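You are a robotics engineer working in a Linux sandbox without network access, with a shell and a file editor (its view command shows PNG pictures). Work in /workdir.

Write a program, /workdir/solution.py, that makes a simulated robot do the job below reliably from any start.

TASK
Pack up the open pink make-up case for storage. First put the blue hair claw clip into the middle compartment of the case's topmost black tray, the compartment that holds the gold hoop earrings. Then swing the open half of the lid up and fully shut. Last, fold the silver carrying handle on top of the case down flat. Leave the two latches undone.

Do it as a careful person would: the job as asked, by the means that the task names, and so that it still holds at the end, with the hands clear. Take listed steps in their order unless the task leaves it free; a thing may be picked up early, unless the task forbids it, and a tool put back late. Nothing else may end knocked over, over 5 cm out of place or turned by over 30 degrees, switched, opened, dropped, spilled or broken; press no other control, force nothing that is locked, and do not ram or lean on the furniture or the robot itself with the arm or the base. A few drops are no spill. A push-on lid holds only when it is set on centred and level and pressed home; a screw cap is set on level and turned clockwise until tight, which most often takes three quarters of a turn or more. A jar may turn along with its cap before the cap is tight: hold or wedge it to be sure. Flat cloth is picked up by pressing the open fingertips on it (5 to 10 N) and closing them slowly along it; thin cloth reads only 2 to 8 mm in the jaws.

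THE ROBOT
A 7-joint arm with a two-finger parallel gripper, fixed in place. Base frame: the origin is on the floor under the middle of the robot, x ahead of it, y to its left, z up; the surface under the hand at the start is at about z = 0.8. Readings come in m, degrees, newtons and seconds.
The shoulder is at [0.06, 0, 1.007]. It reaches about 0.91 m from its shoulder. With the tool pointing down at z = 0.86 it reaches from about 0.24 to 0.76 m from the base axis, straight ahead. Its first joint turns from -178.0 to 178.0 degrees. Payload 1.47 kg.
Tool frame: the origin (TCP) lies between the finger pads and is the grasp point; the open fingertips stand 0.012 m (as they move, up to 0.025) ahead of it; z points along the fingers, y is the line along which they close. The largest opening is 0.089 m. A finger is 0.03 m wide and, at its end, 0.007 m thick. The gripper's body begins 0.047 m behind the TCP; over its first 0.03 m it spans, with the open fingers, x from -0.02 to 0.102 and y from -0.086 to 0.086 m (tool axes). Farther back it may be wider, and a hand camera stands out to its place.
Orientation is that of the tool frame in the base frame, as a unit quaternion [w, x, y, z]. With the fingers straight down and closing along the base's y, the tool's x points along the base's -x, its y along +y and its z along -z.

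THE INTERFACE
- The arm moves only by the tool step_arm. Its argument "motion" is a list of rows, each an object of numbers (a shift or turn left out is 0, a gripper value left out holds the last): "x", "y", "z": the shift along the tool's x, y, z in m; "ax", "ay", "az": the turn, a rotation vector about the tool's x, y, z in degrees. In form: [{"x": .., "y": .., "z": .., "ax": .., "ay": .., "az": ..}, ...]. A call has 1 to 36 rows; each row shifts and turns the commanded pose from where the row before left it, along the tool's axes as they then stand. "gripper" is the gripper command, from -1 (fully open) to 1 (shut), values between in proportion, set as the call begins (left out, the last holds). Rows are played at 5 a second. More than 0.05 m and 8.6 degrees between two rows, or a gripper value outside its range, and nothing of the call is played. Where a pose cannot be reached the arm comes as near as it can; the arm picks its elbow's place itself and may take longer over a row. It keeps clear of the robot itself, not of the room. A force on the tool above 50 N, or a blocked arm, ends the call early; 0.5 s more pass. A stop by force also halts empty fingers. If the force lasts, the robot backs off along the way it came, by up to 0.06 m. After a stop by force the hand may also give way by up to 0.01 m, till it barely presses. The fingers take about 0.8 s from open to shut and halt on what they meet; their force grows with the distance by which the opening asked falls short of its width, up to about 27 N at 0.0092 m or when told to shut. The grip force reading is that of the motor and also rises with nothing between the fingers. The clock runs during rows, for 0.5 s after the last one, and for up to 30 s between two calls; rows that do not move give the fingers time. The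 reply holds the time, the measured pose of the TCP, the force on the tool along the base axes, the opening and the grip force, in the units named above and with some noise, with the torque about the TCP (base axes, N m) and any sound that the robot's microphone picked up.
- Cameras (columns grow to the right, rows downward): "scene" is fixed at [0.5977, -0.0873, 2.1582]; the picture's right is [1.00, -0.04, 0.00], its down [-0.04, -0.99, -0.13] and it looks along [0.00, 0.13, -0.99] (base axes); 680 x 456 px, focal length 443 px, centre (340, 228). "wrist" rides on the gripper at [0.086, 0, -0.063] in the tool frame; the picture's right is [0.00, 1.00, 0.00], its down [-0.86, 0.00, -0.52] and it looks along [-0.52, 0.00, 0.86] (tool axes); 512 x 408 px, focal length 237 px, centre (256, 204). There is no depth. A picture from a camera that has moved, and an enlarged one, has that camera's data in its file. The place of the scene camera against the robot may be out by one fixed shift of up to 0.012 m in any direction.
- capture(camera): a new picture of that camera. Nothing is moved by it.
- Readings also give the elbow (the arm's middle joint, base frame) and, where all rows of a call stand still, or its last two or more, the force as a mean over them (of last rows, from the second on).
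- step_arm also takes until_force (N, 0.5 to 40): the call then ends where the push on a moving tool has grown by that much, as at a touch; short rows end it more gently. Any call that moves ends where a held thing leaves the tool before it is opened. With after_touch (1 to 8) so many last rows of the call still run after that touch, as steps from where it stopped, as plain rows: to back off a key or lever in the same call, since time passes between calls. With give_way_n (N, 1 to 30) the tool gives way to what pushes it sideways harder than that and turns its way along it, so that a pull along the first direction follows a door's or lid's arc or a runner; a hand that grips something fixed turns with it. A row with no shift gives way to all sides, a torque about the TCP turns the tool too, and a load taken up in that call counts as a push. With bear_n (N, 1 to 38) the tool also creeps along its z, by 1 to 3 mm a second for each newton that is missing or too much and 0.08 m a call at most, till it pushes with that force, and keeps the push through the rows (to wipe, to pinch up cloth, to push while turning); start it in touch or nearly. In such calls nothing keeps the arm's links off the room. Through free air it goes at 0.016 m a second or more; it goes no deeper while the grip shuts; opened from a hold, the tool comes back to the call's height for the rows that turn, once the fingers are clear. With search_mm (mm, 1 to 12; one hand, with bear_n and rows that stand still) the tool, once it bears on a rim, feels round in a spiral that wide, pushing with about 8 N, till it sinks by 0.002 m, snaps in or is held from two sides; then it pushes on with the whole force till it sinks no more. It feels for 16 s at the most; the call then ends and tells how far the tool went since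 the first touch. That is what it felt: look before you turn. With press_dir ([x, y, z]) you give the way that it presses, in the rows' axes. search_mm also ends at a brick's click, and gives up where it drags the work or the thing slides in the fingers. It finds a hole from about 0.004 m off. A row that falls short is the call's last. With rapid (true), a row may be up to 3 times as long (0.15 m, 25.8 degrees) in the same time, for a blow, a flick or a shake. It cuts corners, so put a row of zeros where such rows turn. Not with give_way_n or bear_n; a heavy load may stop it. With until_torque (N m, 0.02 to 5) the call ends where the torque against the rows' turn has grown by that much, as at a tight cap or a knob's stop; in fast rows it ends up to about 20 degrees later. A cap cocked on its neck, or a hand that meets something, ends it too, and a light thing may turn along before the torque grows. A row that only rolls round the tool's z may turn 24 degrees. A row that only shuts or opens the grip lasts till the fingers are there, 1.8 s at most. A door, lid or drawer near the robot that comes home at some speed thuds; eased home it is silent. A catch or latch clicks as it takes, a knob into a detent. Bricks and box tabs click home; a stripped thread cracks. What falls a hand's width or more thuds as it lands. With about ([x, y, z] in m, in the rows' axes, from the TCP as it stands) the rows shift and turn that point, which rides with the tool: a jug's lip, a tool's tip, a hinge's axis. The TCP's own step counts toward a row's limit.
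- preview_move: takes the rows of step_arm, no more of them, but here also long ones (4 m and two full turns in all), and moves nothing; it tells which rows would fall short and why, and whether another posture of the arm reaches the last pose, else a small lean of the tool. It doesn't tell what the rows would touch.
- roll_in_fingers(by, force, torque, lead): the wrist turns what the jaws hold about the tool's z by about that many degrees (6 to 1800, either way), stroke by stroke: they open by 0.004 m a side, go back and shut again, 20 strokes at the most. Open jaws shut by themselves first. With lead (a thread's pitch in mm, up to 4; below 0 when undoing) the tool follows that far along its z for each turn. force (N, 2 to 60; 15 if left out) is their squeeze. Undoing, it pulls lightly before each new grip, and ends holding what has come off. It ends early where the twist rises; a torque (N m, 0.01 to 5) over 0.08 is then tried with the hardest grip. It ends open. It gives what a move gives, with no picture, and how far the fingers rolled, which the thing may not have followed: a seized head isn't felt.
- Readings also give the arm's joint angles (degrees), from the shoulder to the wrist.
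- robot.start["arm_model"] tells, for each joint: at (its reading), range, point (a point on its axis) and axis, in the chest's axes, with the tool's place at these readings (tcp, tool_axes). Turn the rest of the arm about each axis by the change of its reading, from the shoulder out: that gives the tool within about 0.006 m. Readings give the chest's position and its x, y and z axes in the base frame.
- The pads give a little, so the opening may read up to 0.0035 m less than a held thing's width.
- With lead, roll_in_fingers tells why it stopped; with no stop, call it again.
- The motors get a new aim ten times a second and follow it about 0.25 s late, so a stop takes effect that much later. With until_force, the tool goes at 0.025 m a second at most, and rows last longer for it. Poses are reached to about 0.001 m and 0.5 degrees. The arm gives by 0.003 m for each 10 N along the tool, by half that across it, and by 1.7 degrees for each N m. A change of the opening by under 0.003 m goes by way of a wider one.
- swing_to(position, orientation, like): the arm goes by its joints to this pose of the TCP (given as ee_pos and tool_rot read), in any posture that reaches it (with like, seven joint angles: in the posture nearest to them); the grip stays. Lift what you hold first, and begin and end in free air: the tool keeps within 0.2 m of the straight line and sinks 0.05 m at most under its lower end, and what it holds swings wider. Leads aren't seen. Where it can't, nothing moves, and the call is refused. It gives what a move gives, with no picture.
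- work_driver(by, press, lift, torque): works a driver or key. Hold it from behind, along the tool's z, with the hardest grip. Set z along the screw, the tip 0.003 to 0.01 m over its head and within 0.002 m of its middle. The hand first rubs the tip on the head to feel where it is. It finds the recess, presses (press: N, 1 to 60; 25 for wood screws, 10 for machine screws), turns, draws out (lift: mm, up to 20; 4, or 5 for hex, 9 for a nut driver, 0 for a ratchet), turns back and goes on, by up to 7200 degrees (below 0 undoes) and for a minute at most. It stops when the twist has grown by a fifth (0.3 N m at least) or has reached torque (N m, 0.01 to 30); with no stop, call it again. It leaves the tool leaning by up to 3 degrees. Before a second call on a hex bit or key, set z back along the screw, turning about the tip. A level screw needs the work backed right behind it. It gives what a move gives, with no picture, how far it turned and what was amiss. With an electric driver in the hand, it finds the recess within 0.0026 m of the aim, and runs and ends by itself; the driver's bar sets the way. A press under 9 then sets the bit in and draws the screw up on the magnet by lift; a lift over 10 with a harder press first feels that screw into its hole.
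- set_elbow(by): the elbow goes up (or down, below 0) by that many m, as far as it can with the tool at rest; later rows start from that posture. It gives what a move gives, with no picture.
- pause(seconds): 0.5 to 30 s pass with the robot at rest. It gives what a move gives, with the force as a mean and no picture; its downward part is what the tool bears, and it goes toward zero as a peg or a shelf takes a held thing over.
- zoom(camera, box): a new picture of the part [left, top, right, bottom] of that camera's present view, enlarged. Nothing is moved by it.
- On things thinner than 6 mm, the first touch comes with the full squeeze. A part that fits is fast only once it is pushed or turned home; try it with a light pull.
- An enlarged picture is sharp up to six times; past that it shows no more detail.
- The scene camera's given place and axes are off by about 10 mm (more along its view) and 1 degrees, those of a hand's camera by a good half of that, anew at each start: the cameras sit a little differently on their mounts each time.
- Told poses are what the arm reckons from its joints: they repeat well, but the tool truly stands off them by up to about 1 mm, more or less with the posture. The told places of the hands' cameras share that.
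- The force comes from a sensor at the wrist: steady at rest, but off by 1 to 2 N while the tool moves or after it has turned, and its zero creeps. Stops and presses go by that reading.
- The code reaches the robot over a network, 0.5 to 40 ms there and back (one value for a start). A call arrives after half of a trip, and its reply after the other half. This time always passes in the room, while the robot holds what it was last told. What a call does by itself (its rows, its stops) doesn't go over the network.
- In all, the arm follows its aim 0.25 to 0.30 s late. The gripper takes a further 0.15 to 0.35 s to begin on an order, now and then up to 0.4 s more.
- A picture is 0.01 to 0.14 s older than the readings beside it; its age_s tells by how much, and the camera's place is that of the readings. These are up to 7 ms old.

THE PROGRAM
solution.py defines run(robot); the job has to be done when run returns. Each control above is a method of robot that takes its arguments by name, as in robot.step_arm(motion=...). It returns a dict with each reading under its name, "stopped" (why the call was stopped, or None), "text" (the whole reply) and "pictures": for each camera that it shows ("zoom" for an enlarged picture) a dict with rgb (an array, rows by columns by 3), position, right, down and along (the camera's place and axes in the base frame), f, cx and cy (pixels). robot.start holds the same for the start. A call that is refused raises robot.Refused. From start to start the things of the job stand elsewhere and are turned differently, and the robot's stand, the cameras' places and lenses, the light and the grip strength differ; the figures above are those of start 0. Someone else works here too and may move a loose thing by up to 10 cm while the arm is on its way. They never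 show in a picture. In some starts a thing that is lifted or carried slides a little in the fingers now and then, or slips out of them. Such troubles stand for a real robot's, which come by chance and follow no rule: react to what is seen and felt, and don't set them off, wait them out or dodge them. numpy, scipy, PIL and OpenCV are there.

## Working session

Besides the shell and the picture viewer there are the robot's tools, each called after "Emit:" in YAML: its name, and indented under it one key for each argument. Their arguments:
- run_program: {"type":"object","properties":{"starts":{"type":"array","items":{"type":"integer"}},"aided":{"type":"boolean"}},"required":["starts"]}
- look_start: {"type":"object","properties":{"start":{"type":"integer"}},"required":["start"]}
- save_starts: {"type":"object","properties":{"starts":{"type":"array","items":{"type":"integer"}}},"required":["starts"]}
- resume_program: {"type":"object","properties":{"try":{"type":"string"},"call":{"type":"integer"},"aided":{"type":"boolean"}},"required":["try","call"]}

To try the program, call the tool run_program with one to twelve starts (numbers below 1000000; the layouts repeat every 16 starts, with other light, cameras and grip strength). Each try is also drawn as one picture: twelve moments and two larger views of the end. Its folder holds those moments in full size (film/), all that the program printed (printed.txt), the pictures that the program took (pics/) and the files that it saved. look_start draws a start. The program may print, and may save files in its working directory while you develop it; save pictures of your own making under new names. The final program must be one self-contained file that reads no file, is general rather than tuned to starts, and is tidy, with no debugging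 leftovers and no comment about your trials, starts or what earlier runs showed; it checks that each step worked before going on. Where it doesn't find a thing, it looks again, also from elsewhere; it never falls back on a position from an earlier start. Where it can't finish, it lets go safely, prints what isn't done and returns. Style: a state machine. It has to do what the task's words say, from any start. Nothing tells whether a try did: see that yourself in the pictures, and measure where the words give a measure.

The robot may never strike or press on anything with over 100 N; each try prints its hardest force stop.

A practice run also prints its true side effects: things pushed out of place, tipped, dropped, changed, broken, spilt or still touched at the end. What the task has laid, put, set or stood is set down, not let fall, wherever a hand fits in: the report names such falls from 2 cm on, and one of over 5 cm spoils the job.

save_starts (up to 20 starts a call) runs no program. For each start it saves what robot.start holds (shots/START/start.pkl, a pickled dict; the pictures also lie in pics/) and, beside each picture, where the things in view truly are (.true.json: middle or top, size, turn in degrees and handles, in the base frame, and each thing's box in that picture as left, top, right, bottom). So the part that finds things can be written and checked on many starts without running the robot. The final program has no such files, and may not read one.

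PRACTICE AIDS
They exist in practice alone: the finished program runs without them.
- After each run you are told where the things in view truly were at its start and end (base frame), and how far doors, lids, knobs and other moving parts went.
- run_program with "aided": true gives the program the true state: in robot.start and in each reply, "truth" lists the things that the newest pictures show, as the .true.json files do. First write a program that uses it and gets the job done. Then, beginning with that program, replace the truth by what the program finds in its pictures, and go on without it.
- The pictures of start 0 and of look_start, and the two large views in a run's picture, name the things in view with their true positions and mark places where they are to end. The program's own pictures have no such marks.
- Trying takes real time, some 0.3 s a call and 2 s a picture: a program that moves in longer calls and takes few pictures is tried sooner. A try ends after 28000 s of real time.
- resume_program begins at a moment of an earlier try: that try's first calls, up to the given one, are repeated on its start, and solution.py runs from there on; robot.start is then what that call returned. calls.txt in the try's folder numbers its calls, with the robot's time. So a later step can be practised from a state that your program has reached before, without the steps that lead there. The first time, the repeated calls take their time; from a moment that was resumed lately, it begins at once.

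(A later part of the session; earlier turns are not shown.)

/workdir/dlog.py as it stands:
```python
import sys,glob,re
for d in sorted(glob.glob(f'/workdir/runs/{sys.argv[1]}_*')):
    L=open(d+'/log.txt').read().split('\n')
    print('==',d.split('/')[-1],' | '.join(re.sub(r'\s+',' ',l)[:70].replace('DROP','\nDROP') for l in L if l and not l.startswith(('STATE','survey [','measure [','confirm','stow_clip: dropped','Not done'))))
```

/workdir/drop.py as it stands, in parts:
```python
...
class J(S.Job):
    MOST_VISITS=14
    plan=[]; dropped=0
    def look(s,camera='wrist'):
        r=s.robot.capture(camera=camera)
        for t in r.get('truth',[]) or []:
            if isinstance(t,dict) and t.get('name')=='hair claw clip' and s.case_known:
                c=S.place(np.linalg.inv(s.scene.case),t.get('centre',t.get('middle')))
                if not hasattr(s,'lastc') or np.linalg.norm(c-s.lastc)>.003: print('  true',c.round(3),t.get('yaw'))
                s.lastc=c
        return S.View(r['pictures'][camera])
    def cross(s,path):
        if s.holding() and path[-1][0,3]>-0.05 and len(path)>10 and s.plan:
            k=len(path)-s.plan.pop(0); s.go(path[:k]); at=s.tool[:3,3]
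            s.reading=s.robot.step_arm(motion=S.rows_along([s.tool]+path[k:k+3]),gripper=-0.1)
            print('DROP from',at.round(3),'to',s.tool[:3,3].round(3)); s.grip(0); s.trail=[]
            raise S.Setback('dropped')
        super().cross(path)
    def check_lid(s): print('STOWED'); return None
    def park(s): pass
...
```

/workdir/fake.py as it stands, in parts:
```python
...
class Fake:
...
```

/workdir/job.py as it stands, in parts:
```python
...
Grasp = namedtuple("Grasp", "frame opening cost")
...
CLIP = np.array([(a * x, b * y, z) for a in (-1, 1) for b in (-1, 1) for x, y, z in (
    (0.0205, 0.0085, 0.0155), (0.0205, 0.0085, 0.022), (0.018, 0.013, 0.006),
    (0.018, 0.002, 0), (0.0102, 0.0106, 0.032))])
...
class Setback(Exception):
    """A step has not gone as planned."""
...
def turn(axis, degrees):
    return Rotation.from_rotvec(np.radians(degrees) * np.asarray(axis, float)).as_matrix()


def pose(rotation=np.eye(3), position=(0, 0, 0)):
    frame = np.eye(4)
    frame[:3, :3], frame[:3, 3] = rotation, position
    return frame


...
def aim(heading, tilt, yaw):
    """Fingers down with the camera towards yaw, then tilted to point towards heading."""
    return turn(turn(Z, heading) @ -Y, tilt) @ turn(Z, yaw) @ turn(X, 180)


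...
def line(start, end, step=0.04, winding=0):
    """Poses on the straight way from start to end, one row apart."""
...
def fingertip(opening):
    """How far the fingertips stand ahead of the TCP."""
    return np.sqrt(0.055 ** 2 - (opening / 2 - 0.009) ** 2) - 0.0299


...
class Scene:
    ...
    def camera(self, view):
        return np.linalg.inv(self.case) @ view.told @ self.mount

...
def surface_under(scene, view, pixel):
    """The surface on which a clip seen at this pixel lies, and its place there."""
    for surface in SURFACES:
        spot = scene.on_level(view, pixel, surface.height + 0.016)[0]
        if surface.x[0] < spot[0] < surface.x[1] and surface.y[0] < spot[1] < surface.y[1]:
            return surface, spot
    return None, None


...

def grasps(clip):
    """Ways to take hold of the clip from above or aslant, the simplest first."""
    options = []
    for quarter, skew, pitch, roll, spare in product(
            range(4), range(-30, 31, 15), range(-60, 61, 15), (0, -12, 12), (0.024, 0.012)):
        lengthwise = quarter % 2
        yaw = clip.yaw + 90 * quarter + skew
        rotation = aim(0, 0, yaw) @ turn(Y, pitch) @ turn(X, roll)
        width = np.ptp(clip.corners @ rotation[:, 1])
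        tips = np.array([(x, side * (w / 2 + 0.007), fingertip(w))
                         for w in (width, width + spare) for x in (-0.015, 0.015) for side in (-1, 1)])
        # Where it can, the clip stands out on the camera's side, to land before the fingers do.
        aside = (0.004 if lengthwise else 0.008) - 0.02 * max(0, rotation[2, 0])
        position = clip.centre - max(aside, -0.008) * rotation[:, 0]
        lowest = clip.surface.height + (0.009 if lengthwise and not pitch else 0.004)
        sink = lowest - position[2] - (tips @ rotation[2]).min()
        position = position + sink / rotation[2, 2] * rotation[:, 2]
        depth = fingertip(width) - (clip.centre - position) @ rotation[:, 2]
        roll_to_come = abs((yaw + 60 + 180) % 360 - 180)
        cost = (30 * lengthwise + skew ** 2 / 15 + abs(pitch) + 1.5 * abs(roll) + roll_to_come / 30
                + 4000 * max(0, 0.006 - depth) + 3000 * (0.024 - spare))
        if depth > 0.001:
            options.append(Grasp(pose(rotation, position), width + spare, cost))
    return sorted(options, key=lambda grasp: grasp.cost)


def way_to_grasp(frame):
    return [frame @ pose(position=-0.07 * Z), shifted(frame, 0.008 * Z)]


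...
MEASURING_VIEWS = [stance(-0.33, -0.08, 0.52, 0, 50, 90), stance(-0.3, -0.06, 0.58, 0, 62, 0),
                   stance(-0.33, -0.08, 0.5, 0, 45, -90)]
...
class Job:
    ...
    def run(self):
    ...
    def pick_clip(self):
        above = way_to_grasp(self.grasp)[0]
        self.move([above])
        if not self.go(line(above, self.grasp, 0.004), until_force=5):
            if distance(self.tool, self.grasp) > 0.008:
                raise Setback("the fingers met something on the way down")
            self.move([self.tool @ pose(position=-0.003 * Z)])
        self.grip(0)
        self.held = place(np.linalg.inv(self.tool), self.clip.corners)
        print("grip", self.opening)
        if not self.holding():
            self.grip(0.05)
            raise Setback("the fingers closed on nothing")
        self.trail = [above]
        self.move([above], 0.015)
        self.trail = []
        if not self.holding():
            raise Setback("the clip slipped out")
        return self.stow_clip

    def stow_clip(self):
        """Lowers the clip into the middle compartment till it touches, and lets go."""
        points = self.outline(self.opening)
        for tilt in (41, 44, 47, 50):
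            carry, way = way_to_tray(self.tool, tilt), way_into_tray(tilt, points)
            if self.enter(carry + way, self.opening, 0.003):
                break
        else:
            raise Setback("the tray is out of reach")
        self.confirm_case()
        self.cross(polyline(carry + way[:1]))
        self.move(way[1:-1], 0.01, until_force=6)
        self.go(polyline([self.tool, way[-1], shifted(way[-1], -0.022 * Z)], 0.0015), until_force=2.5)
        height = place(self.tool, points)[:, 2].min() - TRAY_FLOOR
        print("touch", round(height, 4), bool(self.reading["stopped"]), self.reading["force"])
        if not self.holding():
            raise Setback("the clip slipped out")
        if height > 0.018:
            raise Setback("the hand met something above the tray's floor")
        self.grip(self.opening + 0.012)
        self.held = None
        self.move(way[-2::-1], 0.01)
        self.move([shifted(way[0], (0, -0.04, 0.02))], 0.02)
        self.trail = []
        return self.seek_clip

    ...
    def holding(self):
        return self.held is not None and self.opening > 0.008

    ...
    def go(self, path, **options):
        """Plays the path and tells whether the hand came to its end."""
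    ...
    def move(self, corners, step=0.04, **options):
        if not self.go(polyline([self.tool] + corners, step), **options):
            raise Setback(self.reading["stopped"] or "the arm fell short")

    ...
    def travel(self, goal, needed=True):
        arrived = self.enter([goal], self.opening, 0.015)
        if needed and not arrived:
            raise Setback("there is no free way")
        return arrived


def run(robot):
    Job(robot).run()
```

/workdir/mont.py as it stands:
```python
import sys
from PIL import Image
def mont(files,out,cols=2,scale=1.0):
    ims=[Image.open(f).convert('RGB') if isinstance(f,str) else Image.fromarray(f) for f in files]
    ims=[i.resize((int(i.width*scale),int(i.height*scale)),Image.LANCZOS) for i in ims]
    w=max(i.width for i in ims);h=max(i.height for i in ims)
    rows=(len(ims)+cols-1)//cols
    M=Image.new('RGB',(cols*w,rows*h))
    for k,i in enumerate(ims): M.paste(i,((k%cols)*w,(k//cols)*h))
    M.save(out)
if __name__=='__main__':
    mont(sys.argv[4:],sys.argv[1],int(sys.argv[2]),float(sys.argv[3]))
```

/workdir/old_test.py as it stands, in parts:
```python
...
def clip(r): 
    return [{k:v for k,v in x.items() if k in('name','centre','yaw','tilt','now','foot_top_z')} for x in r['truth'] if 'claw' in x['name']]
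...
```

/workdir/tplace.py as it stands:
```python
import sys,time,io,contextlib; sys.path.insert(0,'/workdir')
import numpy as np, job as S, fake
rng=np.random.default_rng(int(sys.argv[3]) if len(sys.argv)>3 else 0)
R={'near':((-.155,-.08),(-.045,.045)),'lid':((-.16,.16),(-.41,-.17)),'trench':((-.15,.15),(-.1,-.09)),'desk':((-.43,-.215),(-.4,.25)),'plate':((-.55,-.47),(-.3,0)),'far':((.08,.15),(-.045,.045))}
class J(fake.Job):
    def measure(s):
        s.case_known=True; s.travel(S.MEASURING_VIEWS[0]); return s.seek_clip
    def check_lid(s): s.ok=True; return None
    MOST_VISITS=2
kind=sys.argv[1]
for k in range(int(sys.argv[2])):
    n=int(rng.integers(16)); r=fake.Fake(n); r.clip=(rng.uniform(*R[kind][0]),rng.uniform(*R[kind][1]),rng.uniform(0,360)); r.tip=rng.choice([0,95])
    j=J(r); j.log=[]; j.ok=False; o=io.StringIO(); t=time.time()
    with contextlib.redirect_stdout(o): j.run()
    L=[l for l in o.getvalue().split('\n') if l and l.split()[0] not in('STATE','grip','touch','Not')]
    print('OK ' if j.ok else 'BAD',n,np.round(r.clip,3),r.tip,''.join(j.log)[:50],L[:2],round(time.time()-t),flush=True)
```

Emit:
run_program:
  starts: [6,3,10]
  aided: true

```text
start 6: the program ran to its end; ended at 272 s after 297 calls; force stops 0; side effects: claw blue on the floor; picture: runs/012_start6/film.png
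truly, at the start (base frame, m): hair claw clip middle [0.39, 0.197, 0.816], turned -42.0 degrees; lift-out tray jewellery compartment top [0.722, 0.12, 1.121], turned 0.0 degrees; make-up case plain lid middle [0.722, -0.201, 0.992], turned to 92.0 degrees (shut 0.0, open 92.0); make-up case handle middle [0.722, 0.141, 1.324], turned to 0.0 degrees (shut 0.0, open 88.0); make-up case left latch middle [0.582, 0.156, 1.288], turned to 120.0 degrees (shut 0.0, open 120.0); blotting sheet box middle [0.603, 0.086, 1.132], turned -1.0 degrees; nail gem box middle [0.603, 0.154, 1.132], turned 1.0 degrees; eyeshadow palette lid middle [0.656, 0.058, 1.052], turned to -0.0 degrees (shut 0.0, open 120.0); eyeshadow palette middle [0.656, 0.058, 1.043], turned 1.0 degrees; lift-out tray middle [0.722, 0.12, 1.144], turned 0.0 degrees; hoop earring middle [0.727, 0.083, 1.123], turned 10.0 degrees; earring card middle [0.722, 0.148, 1.121], turned 14.0 degrees; make-up case upper plain-side tray middle [0.722, 0.057, 1.045], slid to 0.0 (shut 0.0, open 0.115); make-up case handle lid middle [0.722, 0.218, 1.14], turned to -0.0 degrees (shut 0.0, open 92.0)
truly, at the end (base frame, m): lift-out tray jewellery compartment top [0.722, 0.12, 1.121], turned 0.0 degrees; make-up case plain lid middle [0.722, -0.201, 0.992], turned to 92.0 degrees (shut 0.0, open 92.0); make-up case handle middle [0.722, 0.141, 1.324], turned to 0.0 degrees (shut 0.0, open 88.0); blotting sheet box middle [0.603, 0.086, 1.132], turned -1.0 degrees; eyeshadow palette lid middle [0.656, 0.058, 1.052], turned to -0.0 degrees (shut 0.0, open 120.0); hoop earring middle [0.727, 0.083, 1.123], turned 10.0 degrees; eyeshadow palette middle [0.656, 0.058, 1.043], turned 1.0 degrees; make-up case left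 latch middle [0.582, 0.156, 1.288], turned to 120.0 degrees (shut 0.0, open 120.0); make-up case upper plain-side tray middle [0.722, 0.057, 1.045], slid to 0.0 (shut 0.0, open 0.115); lift-out tray middle [0.722, 0.12, 1.144], turned 0.0 degrees; mascara middle [0.656, 0.03, 0.984], turned 176.0 degrees; mascara cap middle [0.678, 0.03, 0.984], turned 179.0 degrees; blusher compact lid middle [0.788, 0.058, 1.052], turned to -0.0 degrees (shut 0.0, open 120.0); earring card middle [0.722, 0.148, 1.121], turned 14.0 degrees; blusher compact middle [0.788, 0.058, 1.043], turned 0.0 degrees; make-up case lower plain-side tray middle [0.722, 0.057, 0.981], slid to 0.0 (shut 0.0, open 0.115)
truly, parts that move: make-up case plain lid turns from 0 (shut) to 92 (open) degrees: 92 at the start, 92 to 92 on the way, 92 at the end; make-up case handle turns from 0 (shut) to 88 (open) degrees: 0 at the start, 0 to 0 on the way, 0 at the end; make-up case left latch turns from 0 (shut) to 120 (open) degrees: 120 at the start, 120 to 120 on the way, 120 at the end; eyeshadow palette lid turns from 0 (shut) to 120 (open) degrees: -0 at the start, -0 to -0 on the way, -0 at the end; make-up case upper plain-side tray slides from 0 (shut) to 115 (open) mm: 0 at the start, 0 to 0 on the way, 0 at the end; make-up case handle lid turns from 0 (shut) to 92 (open) degrees: -0 at the start, -0 to -0 on the way, -0 at the end; make-up case upper handle-side tray slides from 0 (shut) to 115 (open) mm: 0 at the start, 0 to 0 on the way, 0 at the end; hair claw jaw turns from 0 (shut) to 50 (open) degrees: -0 at the start, -0 to -0 on the way, -0 at the end

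start 3: the program crashed; ended at 141 s after 90 calls; force stops 0; side effects: none; picture: runs/012_start3/film.png
truly, at the start (base frame, m): hair claw clip middle [0.373, 0.45, 0.816], turned 140.0 degrees; lift-out tray jewellery compartment top [0.672, 0.22, 1.121], turned 0.0 degrees; make-up case plain lid middle [0.672, -0.101, 0.992], turned to 92.0 degrees (shut 0.0, open 92.0); make-up case handle middle [0.672, 0.241, 1.324], turned to 0.0 degrees (shut 0.0, open 88.0); blotting sheet box middle [0.553, 0.186, 1.132], turned -1.0 degrees; make-up case left latch middle [0.532, 0.256, 1.288], turned to 120.0 degrees (shut 0.0, open 120.0); nail gem box middle [0.553, 0.254, 1.132], turned 1.0 degrees; eyeshadow palette lid middle [0.606, 0.158, 1.052], turned to -0.0 degrees (shut 0.0, open 120.0); eyeshadow palette middle [0.606, 0.158, 1.043], turned 1.0 degrees; hoop earring middle [0.677, 0.183, 1.123], turned 10.0 degrees; lift-out tray middle [0.672, 0.22, 1.144], turned 0.0 degrees; make-up case upper plain-side tray middle [0.672, 0.157, 1.045], slid to 0.0 (shut 0.0, open 0.115); earring card middle [0.672, 0.248, 1.121], turned 14.0 degrees; make-up case handle lid middle [0.672, 0.318, 1.14], turned to -0.0 degrees (shut 0.0, open 92.0); make-up case lower plain-side tray middle [0.672, 0.157, 0.981], slid to 0.0 (shut 0.0, open 0.115)
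truly, at the end (base frame, m): hair claw clip middle [0.352, 0.177, 0.816], turned 24.0 degrees; lift-out tray jewellery compartment top [0.672, 0.22, 1.121], turned 0.0 degrees; make-up case plain lid middle [0.672, -0.101, 0.992], turned to 92.0 degrees (shut 0.0, open 92.0); make-up case handle middle [0.672, 0.241, 1.324], turned to 0.0 degrees (shut 0.0, open 88.0); hair claw jaw middle [0.357, 0.166, 0.818], turned to -0.0 degrees (shut 0.0, open 50.0); eyeshadow palette lid middle [0.606, 0.158, 1.052], turned to -0.0 degrees (shut 0.0, open 120.0); blotting sheet box middle [0.553, 0.186, 1.132], turned -1.0 degrees; make-up case middle [0.672, 0.218, 0.965], turned 0.0 degrees; make-up case lower plain-side tray middle [0.672, 0.157, 0.981], slid to 0.0 (shut 0.0, open 0.115); make-up case upper plain-side tray middle [0.672, 0.157, 1.045], slid to 0.0 (shut 0.0, open 0.115); hoop earring middle [0.677, 0.183, 1.123], turned 10.0 degrees; earring card middle [0.672, 0.248, 1.121], turned 14.0 degrees; lift-out tray middle [0.672, 0.22, 1.144], turned 0.0 degrees; blusher compact lid middle [0.738, 0.158, 1.052], turned to -0.0 degrees (shut 0.0, open 120.0); make-up case handle lid middle [0.672, 0.318, 1.14], turned to -0.0 degrees (shut 0.0, open 92.0); bronzer compact lid middle [0.54, 0.55, 0.813], turned to -0.0 degrees (shut 0.0, open 120.0)
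truly, parts that move: make-up case plain lid turns from 0 (shut) to 92 (open) degrees: 92 at the start, 92 to 92 on the way, 92 at the end; make-up case handle turns from 0 (shut) to 88 (open) degrees: 0 at the start, 0 to 0 on the way, 0 at the end; make-up case left latch turns from 0 (shut) to 120 (open) degrees: 120 at the start, 120 to 120 on the way, 120 at the end; eyeshadow palette lid turns from 0 (shut) to 120 (open) degrees: -0 at the start, -0 to -0 on the way, -0 at the end; make-up case upper plain-side tray slides from 0 (shut) to 115 (open) mm: 0 at the start, 0 to 0 on the way, 0 at the end; make-up case handle lid turns from 0 (shut) to 92 (open) degrees: -0 at the start, -0 to -0 on the way, -0 at the end; make-up case lower plain-side tray slides from 0 (shut) to 115 (open) mm: 0 at the start, 0 to 0 on the way, 0 at the end; make-up case upper handle-side tray slides from 0 (shut) to 115 (open) mm: 0 at the start, 0 to 0 on the way, 0 at the end
Traceback (most recent call last):
  File "solution.py", line 3, in run
    def run(robot): drop.run(robot,[12,10,8,9,11,7,5])
                    ~~~~~~~~^^^^^^^^^^^^^^^^^^^^^^^^^^
  File "/workdir/drop.py", line 25, in run
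    j=J(robot); j.plan=list(plan); j.run()
                                   ~~~~~^^
  File "/workdir/job.py", line 634, in run
    state = state()
  File "/workdir/job.py", line 722, in reach_clip
    before, self.clip = self.clip, self.find_clip(self.look())
                                   ~~~~~~~~~~~~~~^^^^^^^^^^^^^
  File "/workdir/job.py", line 885, in find_clip
    for outline in blue_patches(close, self.grey, join)[:2]:
                   ~~~~~~~~~~~~^^^^^^^^^^^^^^^^^^^^^^^^
  File "/workdir/job.py", line 437, in blue_patches
    tint = cv2.GaussianBlur(view.tint, (0, 0), 0.5 + join / 8) - grey
           ~~~~~~~~~~~~~~~~^^^^^^^^^^^^^^^^^^^^^^^^^^^^^^^^^^^
cv2.error: OpenCV(4.12.0) /io/opencv/modules/imgproc/src/smooth.dispatch.cpp:293: error: (-215:Assertion failed) ksize.width > 0 && ksize.width % 2 == 1 && ksize.height > 0 && ksize.height % 2 == 1 in function 'createGaussianKernels'

start 10: the program ran to its end; ended at 230 s after 183 calls; force stops 0; side effects: claw blue was dropped, not set down; hair claw clip was let fall 34 cm into its place; picture: runs/012_start10/film.png
truly, at the start (base frame, m): hair claw clip middle [0.487, -0.072, 0.816], turned -58.0 degrees; lift-out tray jewellery compartment top [0.595, -0.426, 1.121], turned -45.0 degrees; make-up case plain lid middle [0.368, -0.653, 0.992], turned to 92.0 degrees (shut 0.0, open 92.0); make-up case handle middle [0.61, -0.411, 1.324], turned to 0.0 degrees (shut 0.0, open 88.0); make-up case left latch middle [0.522, -0.301, 1.288], turned to 120.0 degrees (shut 0.0, open 120.0)
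truly, at the end (base frame, m): hair claw clip middle [0.432, -0.289, 0.818], turned 176.0 degrees; lift-out tray jewellery compartment top [0.595, -0.426, 1.121], turned -45.0 degrees; make-up case plain lid middle [0.368, -0.653, 0.992], turned to 92.0 degrees (shut 0.0, open 92.0); make-up case handle middle [0.61, -0.411, 1.324], turned to 0.0 degrees (shut 0.0, open 88.0); make-up case left latch middle [0.522, -0.301, 1.288], turned to 120.0 degrees (shut 0.0, open 120.0); blotting sheet box middle [0.487, -0.366, 1.132], turned -46.0 degrees; nail gem box middle [0.535, -0.317, 1.132], turned -44.0 degrees; lift-out tray middle [0.595, -0.426, 1.144], turned -45.0 degrees; hoop earring middle [0.573, -0.455, 1.123], turned -35.0 degrees; eyeshadow palette lid middle [0.505, -0.423, 1.052], turned to -0.0 degrees (shut 0.0, open 120.0); hoop earring middle [0.614, -0.401, 1.123], turned -135.0 degrees; eyeshadow palette middle [0.505, -0.423, 1.043], turned -44.0 degrees; earring card middle [0.615, -0.406, 1.121], turned -31.0 degrees; make-up case handle lid middle [0.665, -0.356, 1.14], turned to -0.0 degrees (shut 0.0, open 92.0); make-up case upper plain-side tray middle [0.551, -0.47, 1.045], slid to 0.0 (shut 0.0, open 0.115); make-up case right latch middle [0.72, -0.499, 1.288], turned to 120.0 degrees (shut 0.0, open 120.0)
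truly, parts that move: make-up case plain lid turns from 0 (shut) to 92 (open) degrees: 92 at the start, 92 to 92 on the way, 92 at the end; make-up case handle turns from 0 (shut) to 88 (open) degrees: 0 at the start, 0 to 0 on the way, 0 at the end; make-up case left latch turns from 0 (shut) to 120 (open) degrees: 120 at the start, 120 to 120 on the way, 120 at the end; eyeshadow palette lid turns from 0 (shut) to 120 (open) degrees: -0 at the start, -0 to -0 on the way, -0 at the end; make-up case handle lid turns from 0 (shut) to 92 (open) degrees: -0 at the start, -0 to -0 on the way, -0 at the end; make-up case upper plain-side tray slides from 0 (shut) to 115 (open) mm: 0 at the start, 0 to 0 on the way, 0 at the end; make-up case upper handle-side tray slides from 0 (shut) to 115 (open) mm: 0 at the start, 0 to 0 on the way, 0 at the end; make-up case lower plain-side tray slides from 0 (shut) to 115 (open) mm: 0 at the start, 0 to 0 on the way, 0 at the end
```

```bash
cd /workdir && python3 dlog.py 012 | cut -c1-620
```

```text
== 012_start10  true [-0.327 0.173 0.016] -58.0 | clip [-0.3245 0.1785 0.016 ] 168 1.54 | grasp 2 [ -0. -0. -12.] 0.05 | clip [-0.3239 0.1793 0.016 ] 168 1.37 | grip 0.0242 |  true [-0.269 -0.056 0.068] -175.0 | 
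DROP from [-0.258 -0.054 0.23 ] to [-0.256 -0.056 0.342] |  true [-0.288 0.071 0.02 ] -92.0 | clip [-0.2977 0.0769 0.0205] 189 4.94 | clip [ 0.1358 -0.3306 0.174 ] 45 10.96 | clip [ 0.1377 -0.3461 0.174 ] 240 11.79 | clip [ 0.1453 -0.3302 0.174 ] 240 11.32 | clip [ 0.1313 -0.3326 0.174 ] 30 11.8 | clip [-0.2916 0.0665 0.0205] 315 1.42 | grasp 1 [ -0. -0. -45.] 0.05 | clip [-0.2991 0.0747 0.016 ] 129 1.82 | grasp 1 [ -0. -0. -51.] 0.05 | clip [-0.2959 0.0727 0.0205] 132 1.78 | grip 0.0242 |  true [-0.263 -0.071 0.071] -165.0 | 
DROP from [-0.256 -0.054 0.305] to [-0.237 -0.054 0.404] |  true [-0.44 -0.186 0.018] -63.0 | clip [-0.4388 -0.1887 0.013 ] 165 1.33 | grasp 10 [ -0. -0. -15.] 0.057 | clip [-0.4394 -0.1878 0.013 ] 165 1.27 | grip 0.0312 |  true [-0.264 -0.061 0.069] -174.0 | 
DROP from [-0.255 -0.057 0.381] to [-0.185 -0.052 0.428] |  true [-0.212 -0.049 0.018] 144.0 | clip [-0.2121 -0.0486 0.013 ] 9 1.78 | grasp 124 [ 31. 9. 177.] 0.061 | clip [-0.2127 -0.0468 0.013 ] 9 2.41 | grip 0.0312 |  true [-0.263 -0.059 0.06 ] -176.0 | 
DROP from [-0.256 -0.055 0.343] to [-0.219 -0.053 0.428] |  true [-0.213 -0.02 0.018] 176.0 | clip [-0.2159 -0.017 0.013 ] 42 1.4 | reach_clip: there is no room to take hold of the clip | clip [-0.2159 -0.0174 0.013 ] 42 1.41 | reach_clip: there is no room to take hold of the clip | clip [-0.2158 -0.0173 0.013 ] 42 1.37 | reach_clip: there is no room to take hold of the clip | clip [-0.2156 -0.0172 0.013 ] 42 1.4 | reach_clip: there is no room to take hold of the clip | clip [-0.2156 -0.0171 0.013 ] 42 1.36 | reach_clip: there is no room to take hold of the clip | clip [-0.2157 -0.0173 0.013 ] 42 1.39 | reach_cli
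== 012_start3  true [-0.3 0.229 0.016] 140.0 | clip [-0.3019 0.2241 0.016 ] 141 1.65 | grasp 2 [ -0. -0. -39.] 0.05 | clip [-0.3024 0.223 0.016 ] 141 1.45 | grip 0.024 | stow_clip: stopped in row 14: the held thing left the tool; the comman |  true [-0.3 0.073 0.018] 83.0 | clip [-0.2971 0.074 0.013 ] 261 1.44 | grasp 5 [ 0. -0. 81.] 0.057 | clip [-0.2966 0.0742 0.013 ] 264 1.49 | grip 0.0312 |  true [-0.265 -0.06 0.071] -131.0 | 
DROP from [-0.258 -0.054 0.23 ] to [-0.255 -0.055 0.343] |  true [-0.26 -0.081 0.018] 107.0 | clip [-0.2552 -0.0759 0.016 ] 102 1.39 | grasp 42 [ 12. 2. -78.] 0.052 | clip [-0.2532 -0.0779 0.016 ] 117 2.4 | grasp 24 [ 11. 5. -63.] 0.052 | clip [-0.2542 -0.078 0.016 ] 111 2.53 | grip 0.024 | stow_clip: stopped in row 12: the held thing left the tool; the comman |  true [-0.321 -0.044 0.016] 24.0 | clip [-0.3197 -0.0473 0.016 ] 27 1.33 | grasp 5 [ 0. -0. 27.] 0.05
== 012_start6  true [-0.332 0.076 0.015] -42.0 | clip [-0.328 0.0801 0.016 ] 318 1.38 | grasp 1 [ -0. -0. -42.] 0.05 | clip [-0.3266 0.0801 0.016 ] 318 1.57 | grip 0.0239 | pick_clip: stopped in row 5: the held thing left the tool; the command |  true [-0.34 -0.006 0.377] -1.0 |  true [-0.378 0.322 0.004] -49.0 | clip [-0.3753 0.3252 0.013 ] 312 1.54 | grasp 2 [ -0. -0. -48.] 0.057 | clip [-0.3751 0.3249 0.013 ] 309 1.58 | grip 0.0313 |  true [-0.267 -0.061 0.058] -130.0 | 
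DROP from [-0.257 -0.056 0.23 ] to [-0.256 -0.055 0.342] |  true [-0.583 0.264 -0.785] 94.0 | seek_clip: the clip is not in view | seek_clip: the clip is not in view | seek_clip: the clip is not in view | seek_clip: the clip is not in view | seek_clip: the clip is not in view | seek_clip: the clip is not in view | seek_clip: the clip is not in view | seek_clip: the clip is not in view | seek_clip: the clip is not in view | seek_clip: the clip is not in view | seek_clip: the clip is not in view | seek_clip: the clip is not in view
```

```bash
cd /workdir && sed -n 10,18p runs/012_start6/log.txt | cut -c1-330; sed -n 27,38p runs/012_start6/calls.txt | tr '\n' ';'; python3 mont.py /tmp/m.png 2 1 $(ls runs/012_start6/pics/*wrist.png | sed -n 8,9p)
```

```text
clip [-0.3266  0.0801  0.016 ] 318 1.57
STATE pick_clip 30.3 [24.0, -10.0, 8.0, 140.0, 2.0, 51.0, 72.0]
grip 0.0239
pick_clip: stopped in row 5: the held thing left the tool; the commanded pose is now the measured one
STATE seek_clip 42.6 [23.0, -10.0, 8.0, 140.0, 2.0, 50.0, 72.0]
  true [-0.34  -0.006  0.377] -1.0
  true [-0.378  0.322  0.004] -49.0
clip [-0.3753  0.3252  0.013 ] 312 1.54
STATE reach_clip 55.3 [32.0, -7.0, 22.0, 105.0, -10.0, 73.0, 56.0]
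27 35.4 s step_arm;28 37.9 s step_arm;29 39.9 s step_arm;30 41.8 s step_arm;31 42.6 s set_elbow;32 49.4 s step_arm;33 49.5 s preview_move;34 52.0 s step_arm;35 52.0 s capture;36 52.1 s preview_move;37 54.3 s step_arm;38 54.3 s capture;
```

View /tmp/m.png

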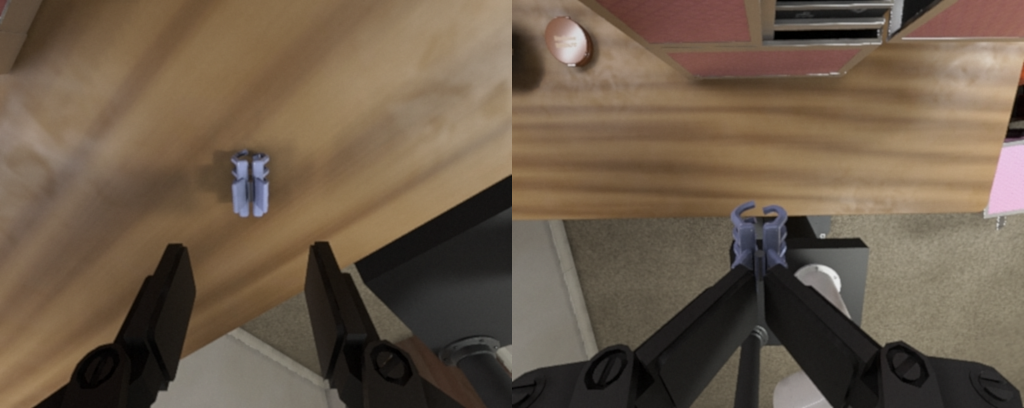

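```bash
cd /workdir && python3 - <<'E'
s=open('job.py').read()
def rep(a,b,n=1):
    global s
    assert s.count(a)==n,(a,s.count(a))
    s=s.replace(a,b)
a=s.index('def grasps(clip):'); b=s.index('def way_to_grasp')
s=s[:a]+'''def grasps(clip):
    """Ways to take hold of the clip from above or aslant, the simplest first."""
    def cost(quarter, skew, pitch, roll, spare, aside):
        roll_to_come = abs((clip.yaw + 90 * quarter + skew + 240) % 360 - 180)
        return (30 * (quarter % 2) + skew ** 2 / 15 + abs(pitch) + 1.5 * abs(roll)
                + roll_to_come / 30 + 3000 * (0.024 - spare) + 1500 * (0.007 - aside))

    # Standing out on the camera's side, the clip will land before the fingers do.
    options = product(range(4), range(-45, 46, 15), range(-60, 61, 15), (0, -12, 12),
                      (0.024, 0.012), (0.007, -0.007))
    for option in sorted(options, key=lambda option: cost(*option)):
        quarter, skew, pitch, roll, spare, aside = option
        rotation = aim(0, 0, clip.yaw + 90 * quarter + skew) @ turn(Y, pitch) @ turn(X, roll)
        width = np.ptp(clip.corners @ rotation[:, 1])
        tips = np.array([(x, side * (gape / 2 + 0.007), fingertip(gape))
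                         for gape in (width, width + spare)
                         for x in (-0.015, 0.015) for side in (-1, 1)])
        position = clip.centre - aside * rotation[:, 0]
        lowest = clip.surface.height + (0.007 if quarter % 2 and not pitch else 0.004)
        sink = lowest - position[2] - (tips @ rotation[2]).min()
        position = position + sink / rotation[2, 2] * rotation[:, 2]
        depth = fingertip(width) - (clip.centre - position) @ rotation[:, 2]
        if depth > 0.001:
            yield Grasp(pose(rotation, position), width + spare,
                        cost(*option) + 4000 * max(0, 0.006 - depth))


'''+s[b:]
rep('''        if surface.x[0] < spot[0] < surface.x[1] and surface.y[0] < spot[1] < surface.y[1]:
''','''        within = surface.x[0] < spot[0] < surface.x[1] and surface.y[0] < spot[1] < surface.y[1]
        if within and spot[2] < scene.camera(view)[2, 3] - 0.06:
''')
rep('''        self.trail = [above]
        self.move([above], 0.015)
        self.trail = []
        if not self.holding():
            raise Setback("the clip slipped out")
        return self.stow_clip
''','''        lifted = self.go(line(self.tool, above, 0.015))
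        self.trail = [above]
        if not (lifted and self.holding()):
            raise Setback("the clip has not come up with the hand")
        return self.stow_clip
''')
rep('if height > 0.018:','if height > 0.028:')
open('job.py','w').write(s)
E
cat > tone.py <<'E'
import sys,time,io,contextlib; sys.path.insert(0,'/workdir')
import numpy as np, job as S, fake
class J(fake.Job):
    def measure(s):
        s.case_known=True; s.travel(S.MEASURING_VIEWS[0]); return s.seek_clip
    def check_lid(s): s.ok=True; return None
    MOST_VISITS=1
    def seek_clip(s):
        if s.visits[s.stow_clip]: s.ok=True
        return super().seek_clip()
    def stow_clip(s):
        r=super().stow_clip(); s.ok=True; return None
rng=np.random.default_rng(int(sys.argv[1]))
for k in range(int(sys.argv[2])):
    n=int(rng.integers(16)); r=fake.Fake(n); yaw=rng.uniform(0,180); r.tip=rng.choice([0,95,95])
    ext=(S.CLIP@(S.turn(S.Z,yaw)@S.turn(S.X,r.tip)).T)[:,0].max()
    r.clip=(-0.191-ext-rng.uniform(0,.006),rng.uniform(-.13,.13),yaw)
    j=J(r); j.log=[]; j.ok=False; o=io.StringIO(); t=time.time()
    with contextlib.redirect_stdout(o): j.run()
    L=[l for l in o.getvalue().split('\n') if l and l.split()[0] not in('STATE','grip','touch','Not')]
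    print('OK ' if j.ok else 'BAD',n,np.round(r.clip,3),r.tip,''.join(j.log)[:50],L[:2],round(time.time()-t),flush=True)
E
(timeout 280 python3 tplace.py near 16 > /tmp/near.txt 2>&1 &) ; timeout 280 python3 tone.py 0 14 | cut -c1-130; sleep 20; cut -c1-110 /tmp/near.txt
```

```text
OK  13 [-0.223 -0.126 48.562] 95  0.2 0.1 1.3 0.8 0.2 ['grasp 55 [  25.   17. -146.] 0.063'] 3
OK  2 [ -0.221   0.06  164.296] 95  0.4 0.1 0.5 3.8 0.2 ['grasp 73 [ 30.  -0. 179.] 0.063'] 3
OK  10 [ -0.221  -0.129 168.313] 95  0.4 0.1 1.4 0.6 0.2 ['grasp 62 [  30.    2. -177.] 0.063'] 3
OK  6 [-0.218 -0.084  6.045] 95  0.3 0.1 3.7 5.2 0.4 ['grasp 105 [  45.    5. -174.] 0.057'] 8
BAD 1 [-0.227 -0.02  97.463] 95  0.3 0.1 0.1 ['reach_clip: there is no room to take hold of the clip'] 2
OK  6 [-0.217  0.038 22.371] 0  0.3 0.1 1.7 1.0 0.2 ['grasp 85 [  18.   -6. -159.] 0.054'] 3
OK  4 [-0.231  0.125 69.062] 95  0.8 0.3 0.6 1.1 0.2 ['grasp 83 [ 30.  -3. 174.] 0.067'] 3
OK  6 [ -0.229  -0.029 117.083] 95  0.3 0.1 0.7 1.0 0.2 ['grasp 155 [ 30.  -2. 177.] 0.069'] 3
OK  14 [ -0.216  -0.049 129.868] 0  0.4 0.2 1.2 1.5 0.2 ['grasp 156 [ 28. -10. 160.] 0.065'] 6
OK  6 [ -0.224  -0.037 160.108] 95  0.3 0.1 0.7 1.0 0.2 ['grasp 76 [ 30.  -3. 175.] 0.063'] 3
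OK  10 [-0.228 -0.042 57.936] 95  0.4 0.1 1.7 1.0 0.2 ['grasp 159 [ 30.  -1. 178.] 0.069'] 4
OK  12 [ -0.219   0.032 160.249] 95  0.5 0.2 0.7 3.3 0.2 ['grasp 105 [ 45.  -4. 175.] 0.063'] 3
OK  0 [ -0.218  -0.068 149.876] 0  0.3 0.1 0.6 1.3 0.5 ['grasp 92 [ 29.  -8. 165.] 0.058'] 4
OK  12 [-0.217 -0.091 10.542] 95  0.5 0.2 3.0 1.1 0.2 ['grasp 116 [ 45.  -3. 176.] 0.063'] 7
OK  13 [-0.135 -0.041  5.95 ] 95  0.2 0.1 1.2 0.7 0.1 0.0 ['grasp 109 [  42.   16. -159.] 0.063'] 4
OK  2 [ -0.087   0.01  262.619] 95  0.4 0.1 0.3 0.3 0.1 0.1 ['grasp 98 [  6.  45. -97.] 0.045'] 6
BAD 10 [-0.085  0.028  0.986] 95  0.4 0.1 0.0 0.1 ['reach_clip: there is no room to take hold of the clip', 'r
BAD 6 [-0.152  0.021 63.236] 95  0.3 0.1 0.0 0.1 ['reach_clip: there is no room to take hold of the clip', 're
OK  1 [ -0.114  -0.018 152.167] 95  0.3 0.1 0.3 0.3 0.1 0.1 ['grasp 107 [   7.   29. -103.] 0.067'] 3
BAD 6 [ -0.146   0.015 232.988] 0  0.3 0.1 0.0 0.1 ['reach_clip: there is no room to take hold of the clip', '
BAD 4 [ -0.126   0.045 353.101] 95  0.8 0.3 0.1 0.1 ['reach_clip: there is no room to take hold of the clip', 
BAD 6 [ -0.106   0.017 140.012] 95  0.3 0.1 0.0 0.1 ['reach_clip: there is no room to take hold of the clip', 
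OK  14 [ -0.101   0.002 111.687] 0  0.4 0.2 0.4 0.4 0.1 0.2 ['grasp 74 [-17.  42. -68.] 0.05'] 3
BAD 6 [ -0.088   0.039 128.806] 0  0.3 0.1 0.0 0.1 ['reach_clip: there is no room to take hold of the clip', '
OK  10 [ -0.131   0.008 121.648] 95  0.4 0.1 1.0 0.6 0.2 0.1 ['grasp 141 [ -1.  45. -88.] 0.067'] 4
OK  12 [ -0.088  -0.025 224.347] 0  0.5 0.2 1.2 0.3 0.1 0.1 ['grasp 144 [  21.   21. -136.] 0.038'] 6
BAD 0 [-0.093  0.026 86.173] 0  0.3 0.1 0.0 0.1 ['reach_clip: there is no room to take hold of the clip', 'rea
BAD 12 [-0.151 -0.015 54.101] 95  0.5 0.2 0.0 0.1 ['reach_clip: there is no room to take hold of the clip', 'r
```

```bash
cd /workdir && sed -i 's/(0.024, 0.012), (0.007, -0.007))/(0.024, 0.012), (0.007, -0.006, -0.013))/' job.py && sed -i 's/MOST_VISITS=14/MOST_VISITS=10/' drop.py && cat >> drop.py <<'E'
_rc=J.reach_clip
def reach_clip(s):
    try: return _rc(s)
    except S.Setback as e:
        if 'no room' in str(e): print(e); return None
        raise
J.reach_clip=reach_clip
E
cat > solution.py <<'E'
import sys; sys.path.insert(0,'/workdir')
import drop
def run(robot): drop.run(robot,[6,5,6,7,5,4])
E
```

```text
(no output)
```

Emit:
run_program:
  starts: [4,11,14]
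  aided: true

```text
start 4: the program ran to its end; ended at 374 s after 239 calls; force stops 0; side effects: hair claw clip was let fall 3 cm into its place; picture: runs/013_start4/film.png
truly, at the start (base frame, m): hair claw clip middle [0.385, -0.135, 0.816], turned -129.0 degrees; lift-out tray jewellery compartment top [0.525, -0.426, 1.121], turned -45.0 degrees; make-up case plain lid middle [0.298, -0.653, 0.992], turned to 92.0 degrees (shut 0.0, open 92.0); make-up case handle middle [0.54, -0.411, 1.324], turned to 0.0 degrees (shut 0.0, open 88.0); make-up case left latch middle [0.451, -0.301, 1.288], turned to 120.0 degrees (shut 0.0, open 120.0); nail gem box middle [0.465, -0.317, 1.132], turned -44.0 degrees
truly, at the end (base frame, m): hair claw clip middle [0.405, -0.374, 1.161], turned 71.0 degrees; lift-out tray jewellery compartment top [0.525, -0.426, 1.121], turned -45.0 degrees; make-up case plain lid middle [0.298, -0.653, 0.992], turned to 92.0 degrees (shut 0.0, open 92.0); make-up case handle middle [0.54, -0.411, 1.324], turned to 0.0 degrees (shut 0.0, open 88.0); hair claw jaw middle [0.408, -0.374, 1.148], turned to -0.0 degrees (shut 0.0, open 50.0); make-up case left latch middle [0.451, -0.301, 1.288], turned to 120.0 degrees (shut 0.0, open 120.0); blotting sheet box middle [0.416, -0.366, 1.132], turned -46.0 degrees; nail gem box middle [0.465, -0.317, 1.132], turned -44.0 degrees; lift-out tray middle [0.525, -0.426, 1.144], turned -45.0 degrees; hoop earring middle [0.502, -0.455, 1.123], turned -35.0 degrees; hoop earring middle [0.544, -0.401, 1.123], turned -135.0 degrees; earring card middle [0.544, -0.406, 1.121], turned -31.0 degrees; eyeshadow palette lid middle [0.434, -0.423, 1.052], turned to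 -0.0 degrees (shut 0.0, open 120.0); eyeshadow palette middle [0.434, -0.423, 1.043], turned -44.0 degrees; make-up case handle lid middle [0.594, -0.356, 1.14], turned to -0.0 degrees (shut 0.0, open 92.0); make-up case upper plain-side tray middle [0.48, -0.47, 1.045], slid to 0.0 (shut 0.0, open 0.115)
truly, parts that move: make-up case plain lid turns from 0 (shut) to 92 (open) degrees: 92 at the start, 92 to 92 on the way, 92 at the end; make-up case handle turns from 0 (shut) to 88 (open) degrees: 0 at the start, 0 to 0 on the way, 0 at the end; make-up case left latch turns from 0 (shut) to 120 (open) degrees: 120 at the start, 120 to 120 on the way, 120 at the end; eyeshadow palette lid turns from 0 (shut) to 120 (open) degrees: -0 at the start, -0 to -0 on the way, -0 at the end; make-up case handle lid turns from 0 (shut) to 92 (open) degrees: -0 at the start, -0 to -0 on the way, -0 at the end; make-up case upper plain-side tray slides from 0 (shut) to 115 (open) mm: 0 at the start, 0 to 0 on the way, 0 at the end; make-up case upper handle-side tray slides from 0 (shut) to 115 (open) mm: 0 at the start, 0 to 0 on the way, 0 at the end; hair claw jaw turns from 0 (shut) to 50 (open) degrees: -0 at the start, -0 to -0 on the way, -0 at the end

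start 11: the program ran to its end; ended at 196 s after 217 calls; force stops 0; side effects: claw blue on the floor; claw blue was dropped, not set down; picture: runs/013_start11/film.png
truly, at the start (base frame, m): hair claw clip middle [0.27, 0.409, 0.816], turned 115.0 degrees; lift-out tray jewellery compartment top [0.622, 0.22, 1.121], turned 0.0 degrees; make-up case plain lid middle [0.622, -0.101, 0.992], turned to 92.0 degrees (shut 0.0, open 92.0); make-up case handle middle [0.622, 0.241, 1.324], turned to 0.0 degrees (shut 0.0, open 88.0); blotting sheet box middle [0.503, 0.186, 1.132], turned -1.0 degrees; make-up case left latch middle [0.482, 0.256, 1.288], turned to 120.0 degrees (shut 0.0, open 120.0); nail gem box middle [0.503, 0.254, 1.132], turned 1.0 degrees; eyeshadow palette lid middle [0.556, 0.158, 1.052], turned to -0.0 degrees (shut 0.0, open 120.0); eyeshadow palette middle [0.556, 0.158, 1.043], turned 1.0 degrees; hoop earring middle [0.627, 0.183, 1.123], turned 10.0 degrees; lift-out tray middle [0.622, 0.22, 1.144], turned 0.0 degrees; hoop earring middle [0.618, 0.251, 1.123], turned -90.0 degrees; make-up case upper plain-side tray middle [0.622, 0.157, 1.045], slid to 0.0 (shut 0.0, open 0.115); earring card middle [0.622, 0.248, 1.121], turned 14.0 degrees; make-up case handle lid middle [0.622, 0.318, 1.14], turned to -0.0 degrees (shut 0.0, open 92.0); make-up case lower plain-side tray middle [0.622, 0.157, 0.981], slid to 0.0 (shut 0.0, open 0.115)
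truly, at the end (base frame, m): lift-out tray jewellery compartment top [0.622, 0.22, 1.121], turned 0.0 degrees; make-up case plain lid middle [0.622, -0.101, 0.992], turned to 92.0 degrees (shut 0.0, open 92.0); make-up case handle middle [0.622, 0.241, 1.324], turned to 0.0 degrees (shut 0.0, open 88.0); nail gem box middle [0.503, 0.254, 1.132], turned 1.0 degrees; make-up case left latch middle [0.482, 0.256, 1.288], turned to 120.0 degrees (shut 0.0, open 120.0); blotting sheet box middle [0.503, 0.186, 1.132], turned -1.0 degrees; bronzer compact lid middle [0.49, 0.55, 0.813], turned to -0.0 degrees (shut 0.0, open 120.0); bronzer compact middle [0.49, 0.55, 0.804], turned -90.0 degrees; make-up case handle lid middle [0.622, 0.318, 1.14], turned to -0.0 degrees (shut 0.0, open 92.0); hoop earring middle [0.618, 0.251, 1.123], turned -90.0 degrees; earring card middle [0.622, 0.248, 1.121], turned 14.0 degrees; rinsing bowl middle [0.49, 0.69, 0.828], turned -90.0 degrees; eyeshadow palette lid middle [0.556, 0.158, 1.052], turned to -0.0 degrees (shut 0.0, open 120.0); eyeshadow palette middle [0.556, 0.158, 1.043], turned 1.0 degrees; lift-out tray middle [0.622, 0.22, 1.144], turned 0.0 degrees; cleansing water bottle cap middle [0.6, 0.715, 0.956], turned -90.0 degrees
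truly, parts that move: make-up case plain lid turns from 0 (shut) to 92 (open) degrees: 92 at the start, 92 to 92 on the way, 92 at the end; make-up case handle turns from 0 (shut) to 88 (open) degrees: 0 at the start, 0 to 0 on the way, 0 at the end; make-up case left latch turns from 0 (shut) to 120 (open) degrees: 120 at the start, 120 to 120 on the way, 120 at the end; eyeshadow palette lid turns from 0 (shut) to 120 (open) degrees: -0 at the start, -0 to -0 on the way, -0 at the end; make-up case upper plain-side tray slides from 0 (shut) to 115 (open) mm: 0 at the start, 0 to 0 on the way, 0 at the end; make-up case handle lid turns from 0 (shut) to 92 (open) degrees: -0 at the start, -0 to -0 on the way, -0 at the end; make-up case lower plain-side tray slides from 0 (shut) to 115 (open) mm: 0 at the start, 0 to 0 on the way, 0 at the end; make-up case upper handle-side tray slides from 0 (shut) to 115 (open) mm: 0 at the start, 0 to 0 on the way, 0 at the end

start 14: the program ran to its end; ended at 310 s after 196 calls; force stops 0; side effects: case was pushed out of place; claw blue was dropped, not set down; hair claw clip was let fall 8 cm into its place; picture: runs/013_start14/film.png
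truly, at the start (base frame, m): hair claw clip middle [0.315, 0.056, 0.816], turned -15.0 degrees; lift-out tray jewellery compartment top [0.622, 0.17, 1.121], turned 0.0 degrees; make-up case plain lid middle [0.622, -0.151, 0.992], turned to 92.0 degrees (shut 0.0, open 92.0); make-up case handle middle [0.622, 0.191, 1.324], turned to 0.0 degrees (shut 0.0, open 88.0); blotting sheet box middle [0.503, 0.136, 1.132], turned -1.0 degrees; make-up case left latch middle [0.482, 0.206, 1.288], turned to 120.0 degrees (shut 0.0, open 120.0); nail gem box middle [0.503, 0.204, 1.132], turned 1.0 degrees; eyeshadow palette lid middle [0.556, 0.108, 1.052], turned to -0.0 degrees (shut 0.0, open 120.0); eyeshadow palette middle [0.556, 0.108, 1.043], turned 1.0 degrees; hoop earring middle [0.627, 0.133, 1.123], turned 10.0 degrees; lift-out tray middle [0.622, 0.17, 1.144], turned 0.0 degrees; earring card middle [0.622, 0.198, 1.121], turned 14.0 degrees; make-up case upper plain-side tray middle [0.622, 0.107, 1.045], slid to 0.0 (shut 0.0, open 0.115); make-up case handle lid middle [0.622, 0.268, 1.14], turned to -0.0 degrees (shut 0.0, open 92.0); blusher compact lid middle [0.688, 0.108, 1.052], turned to -0.0 degrees (shut 0.0, open 120.0); make-up case lower plain-side tray middle [0.622, 0.107, 0.981], slid to 0.0 (shut 0.0, open 0.115)
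truly, at the end (base frame, m): hair claw clip middle [0.525, 0.101, 1.15], turned -90.0 degrees; lift-out tray jewellery compartment top [0.682, 0.114, 1.13], turned -1.0 degrees; make-up case plain lid middle [0.65, -0.19, 0.994], turned to 92.0 degrees (shut 0.0, open 92.0); make-up case handle middle [0.687, 0.173, 1.334], turned to 0.1 degrees (shut 0.0, open 88.0); make-up case left latch middle [0.549, 0.201, 1.295], turned to 120.0 degrees (shut 0.0, open 120.0); hair claw jaw middle [0.525, 0.091, 1.159], turned to -0.0 degrees (shut 0.0, open 50.0); blotting sheet box middle [0.578, 0.081, 1.143], turned -6.0 degrees; nail gem box middle [0.563, 0.134, 1.144], turned -5.0 degrees; lift-out tray middle [0.683, 0.114, 1.153], turned -1.0 degrees; hoop earring middle [0.685, 0.079, 1.132], turned 15.0 degrees; hoop earring middle [0.684, 0.143, 1.133], turned -102.0 degrees; earring card middle [0.683, 0.143, 1.131], turned 9.0 degrees; eyeshadow palette lid middle [0.612, 0.063, 1.054], turned to -0.0 degrees (shut 0.0, open 120.0); make-up case handle lid middle [0.697, 0.238, 1.146], turned to 3.5 degrees (shut 0.0, open 92.0); make-up case upper plain-side tray middle [0.679, 0.066, 1.048], slid to 0.001 (shut 0.0, open 0.115); make-up case upper handle-side tray middle [0.693, 0.192, 1.048], slid to 0.0005 (shut 0.0, open 0.115)
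truly, parts that move: make-up case plain lid turns from 0 (shut) to 92 (open) degrees: 92 at the start, 92 to 92 on the way, 92 at the end; make-up case handle turns from 0 (shut) to 88 (open) degrees: 0 at the start, 0 to 0.1 on the way, 0.1 at the end; make-up case left latch turns from 0 (shut) to 120 (open) degrees: 120 at the start, 120 to 120 on the way, 120 at the end; eyeshadow palette lid turns from 0 (shut) to 120 (open) degrees: -0 at the start, -0 to -0 on the way, -0 at the end; make-up case upper plain-side tray slides from 0 (shut) to 115 (open) mm: 0 at the start, 0 to 1 on the way, 1 at the end; make-up case handle lid turns from 0 (shut) to 92 (open) degrees: -0 at the start, -0 to 3.6 on the way, 3.5 at the end; blusher compact lid turns from 0 (shut) to 120 (open) degrees: -0 at the start, -0 to -0 on the way, -0 at the end; make-up case lower plain-side tray slides from 0 (shut) to 115 (open) mm: 0 at the start, 0 to 0.4 on the way, 0.4 at the end
```

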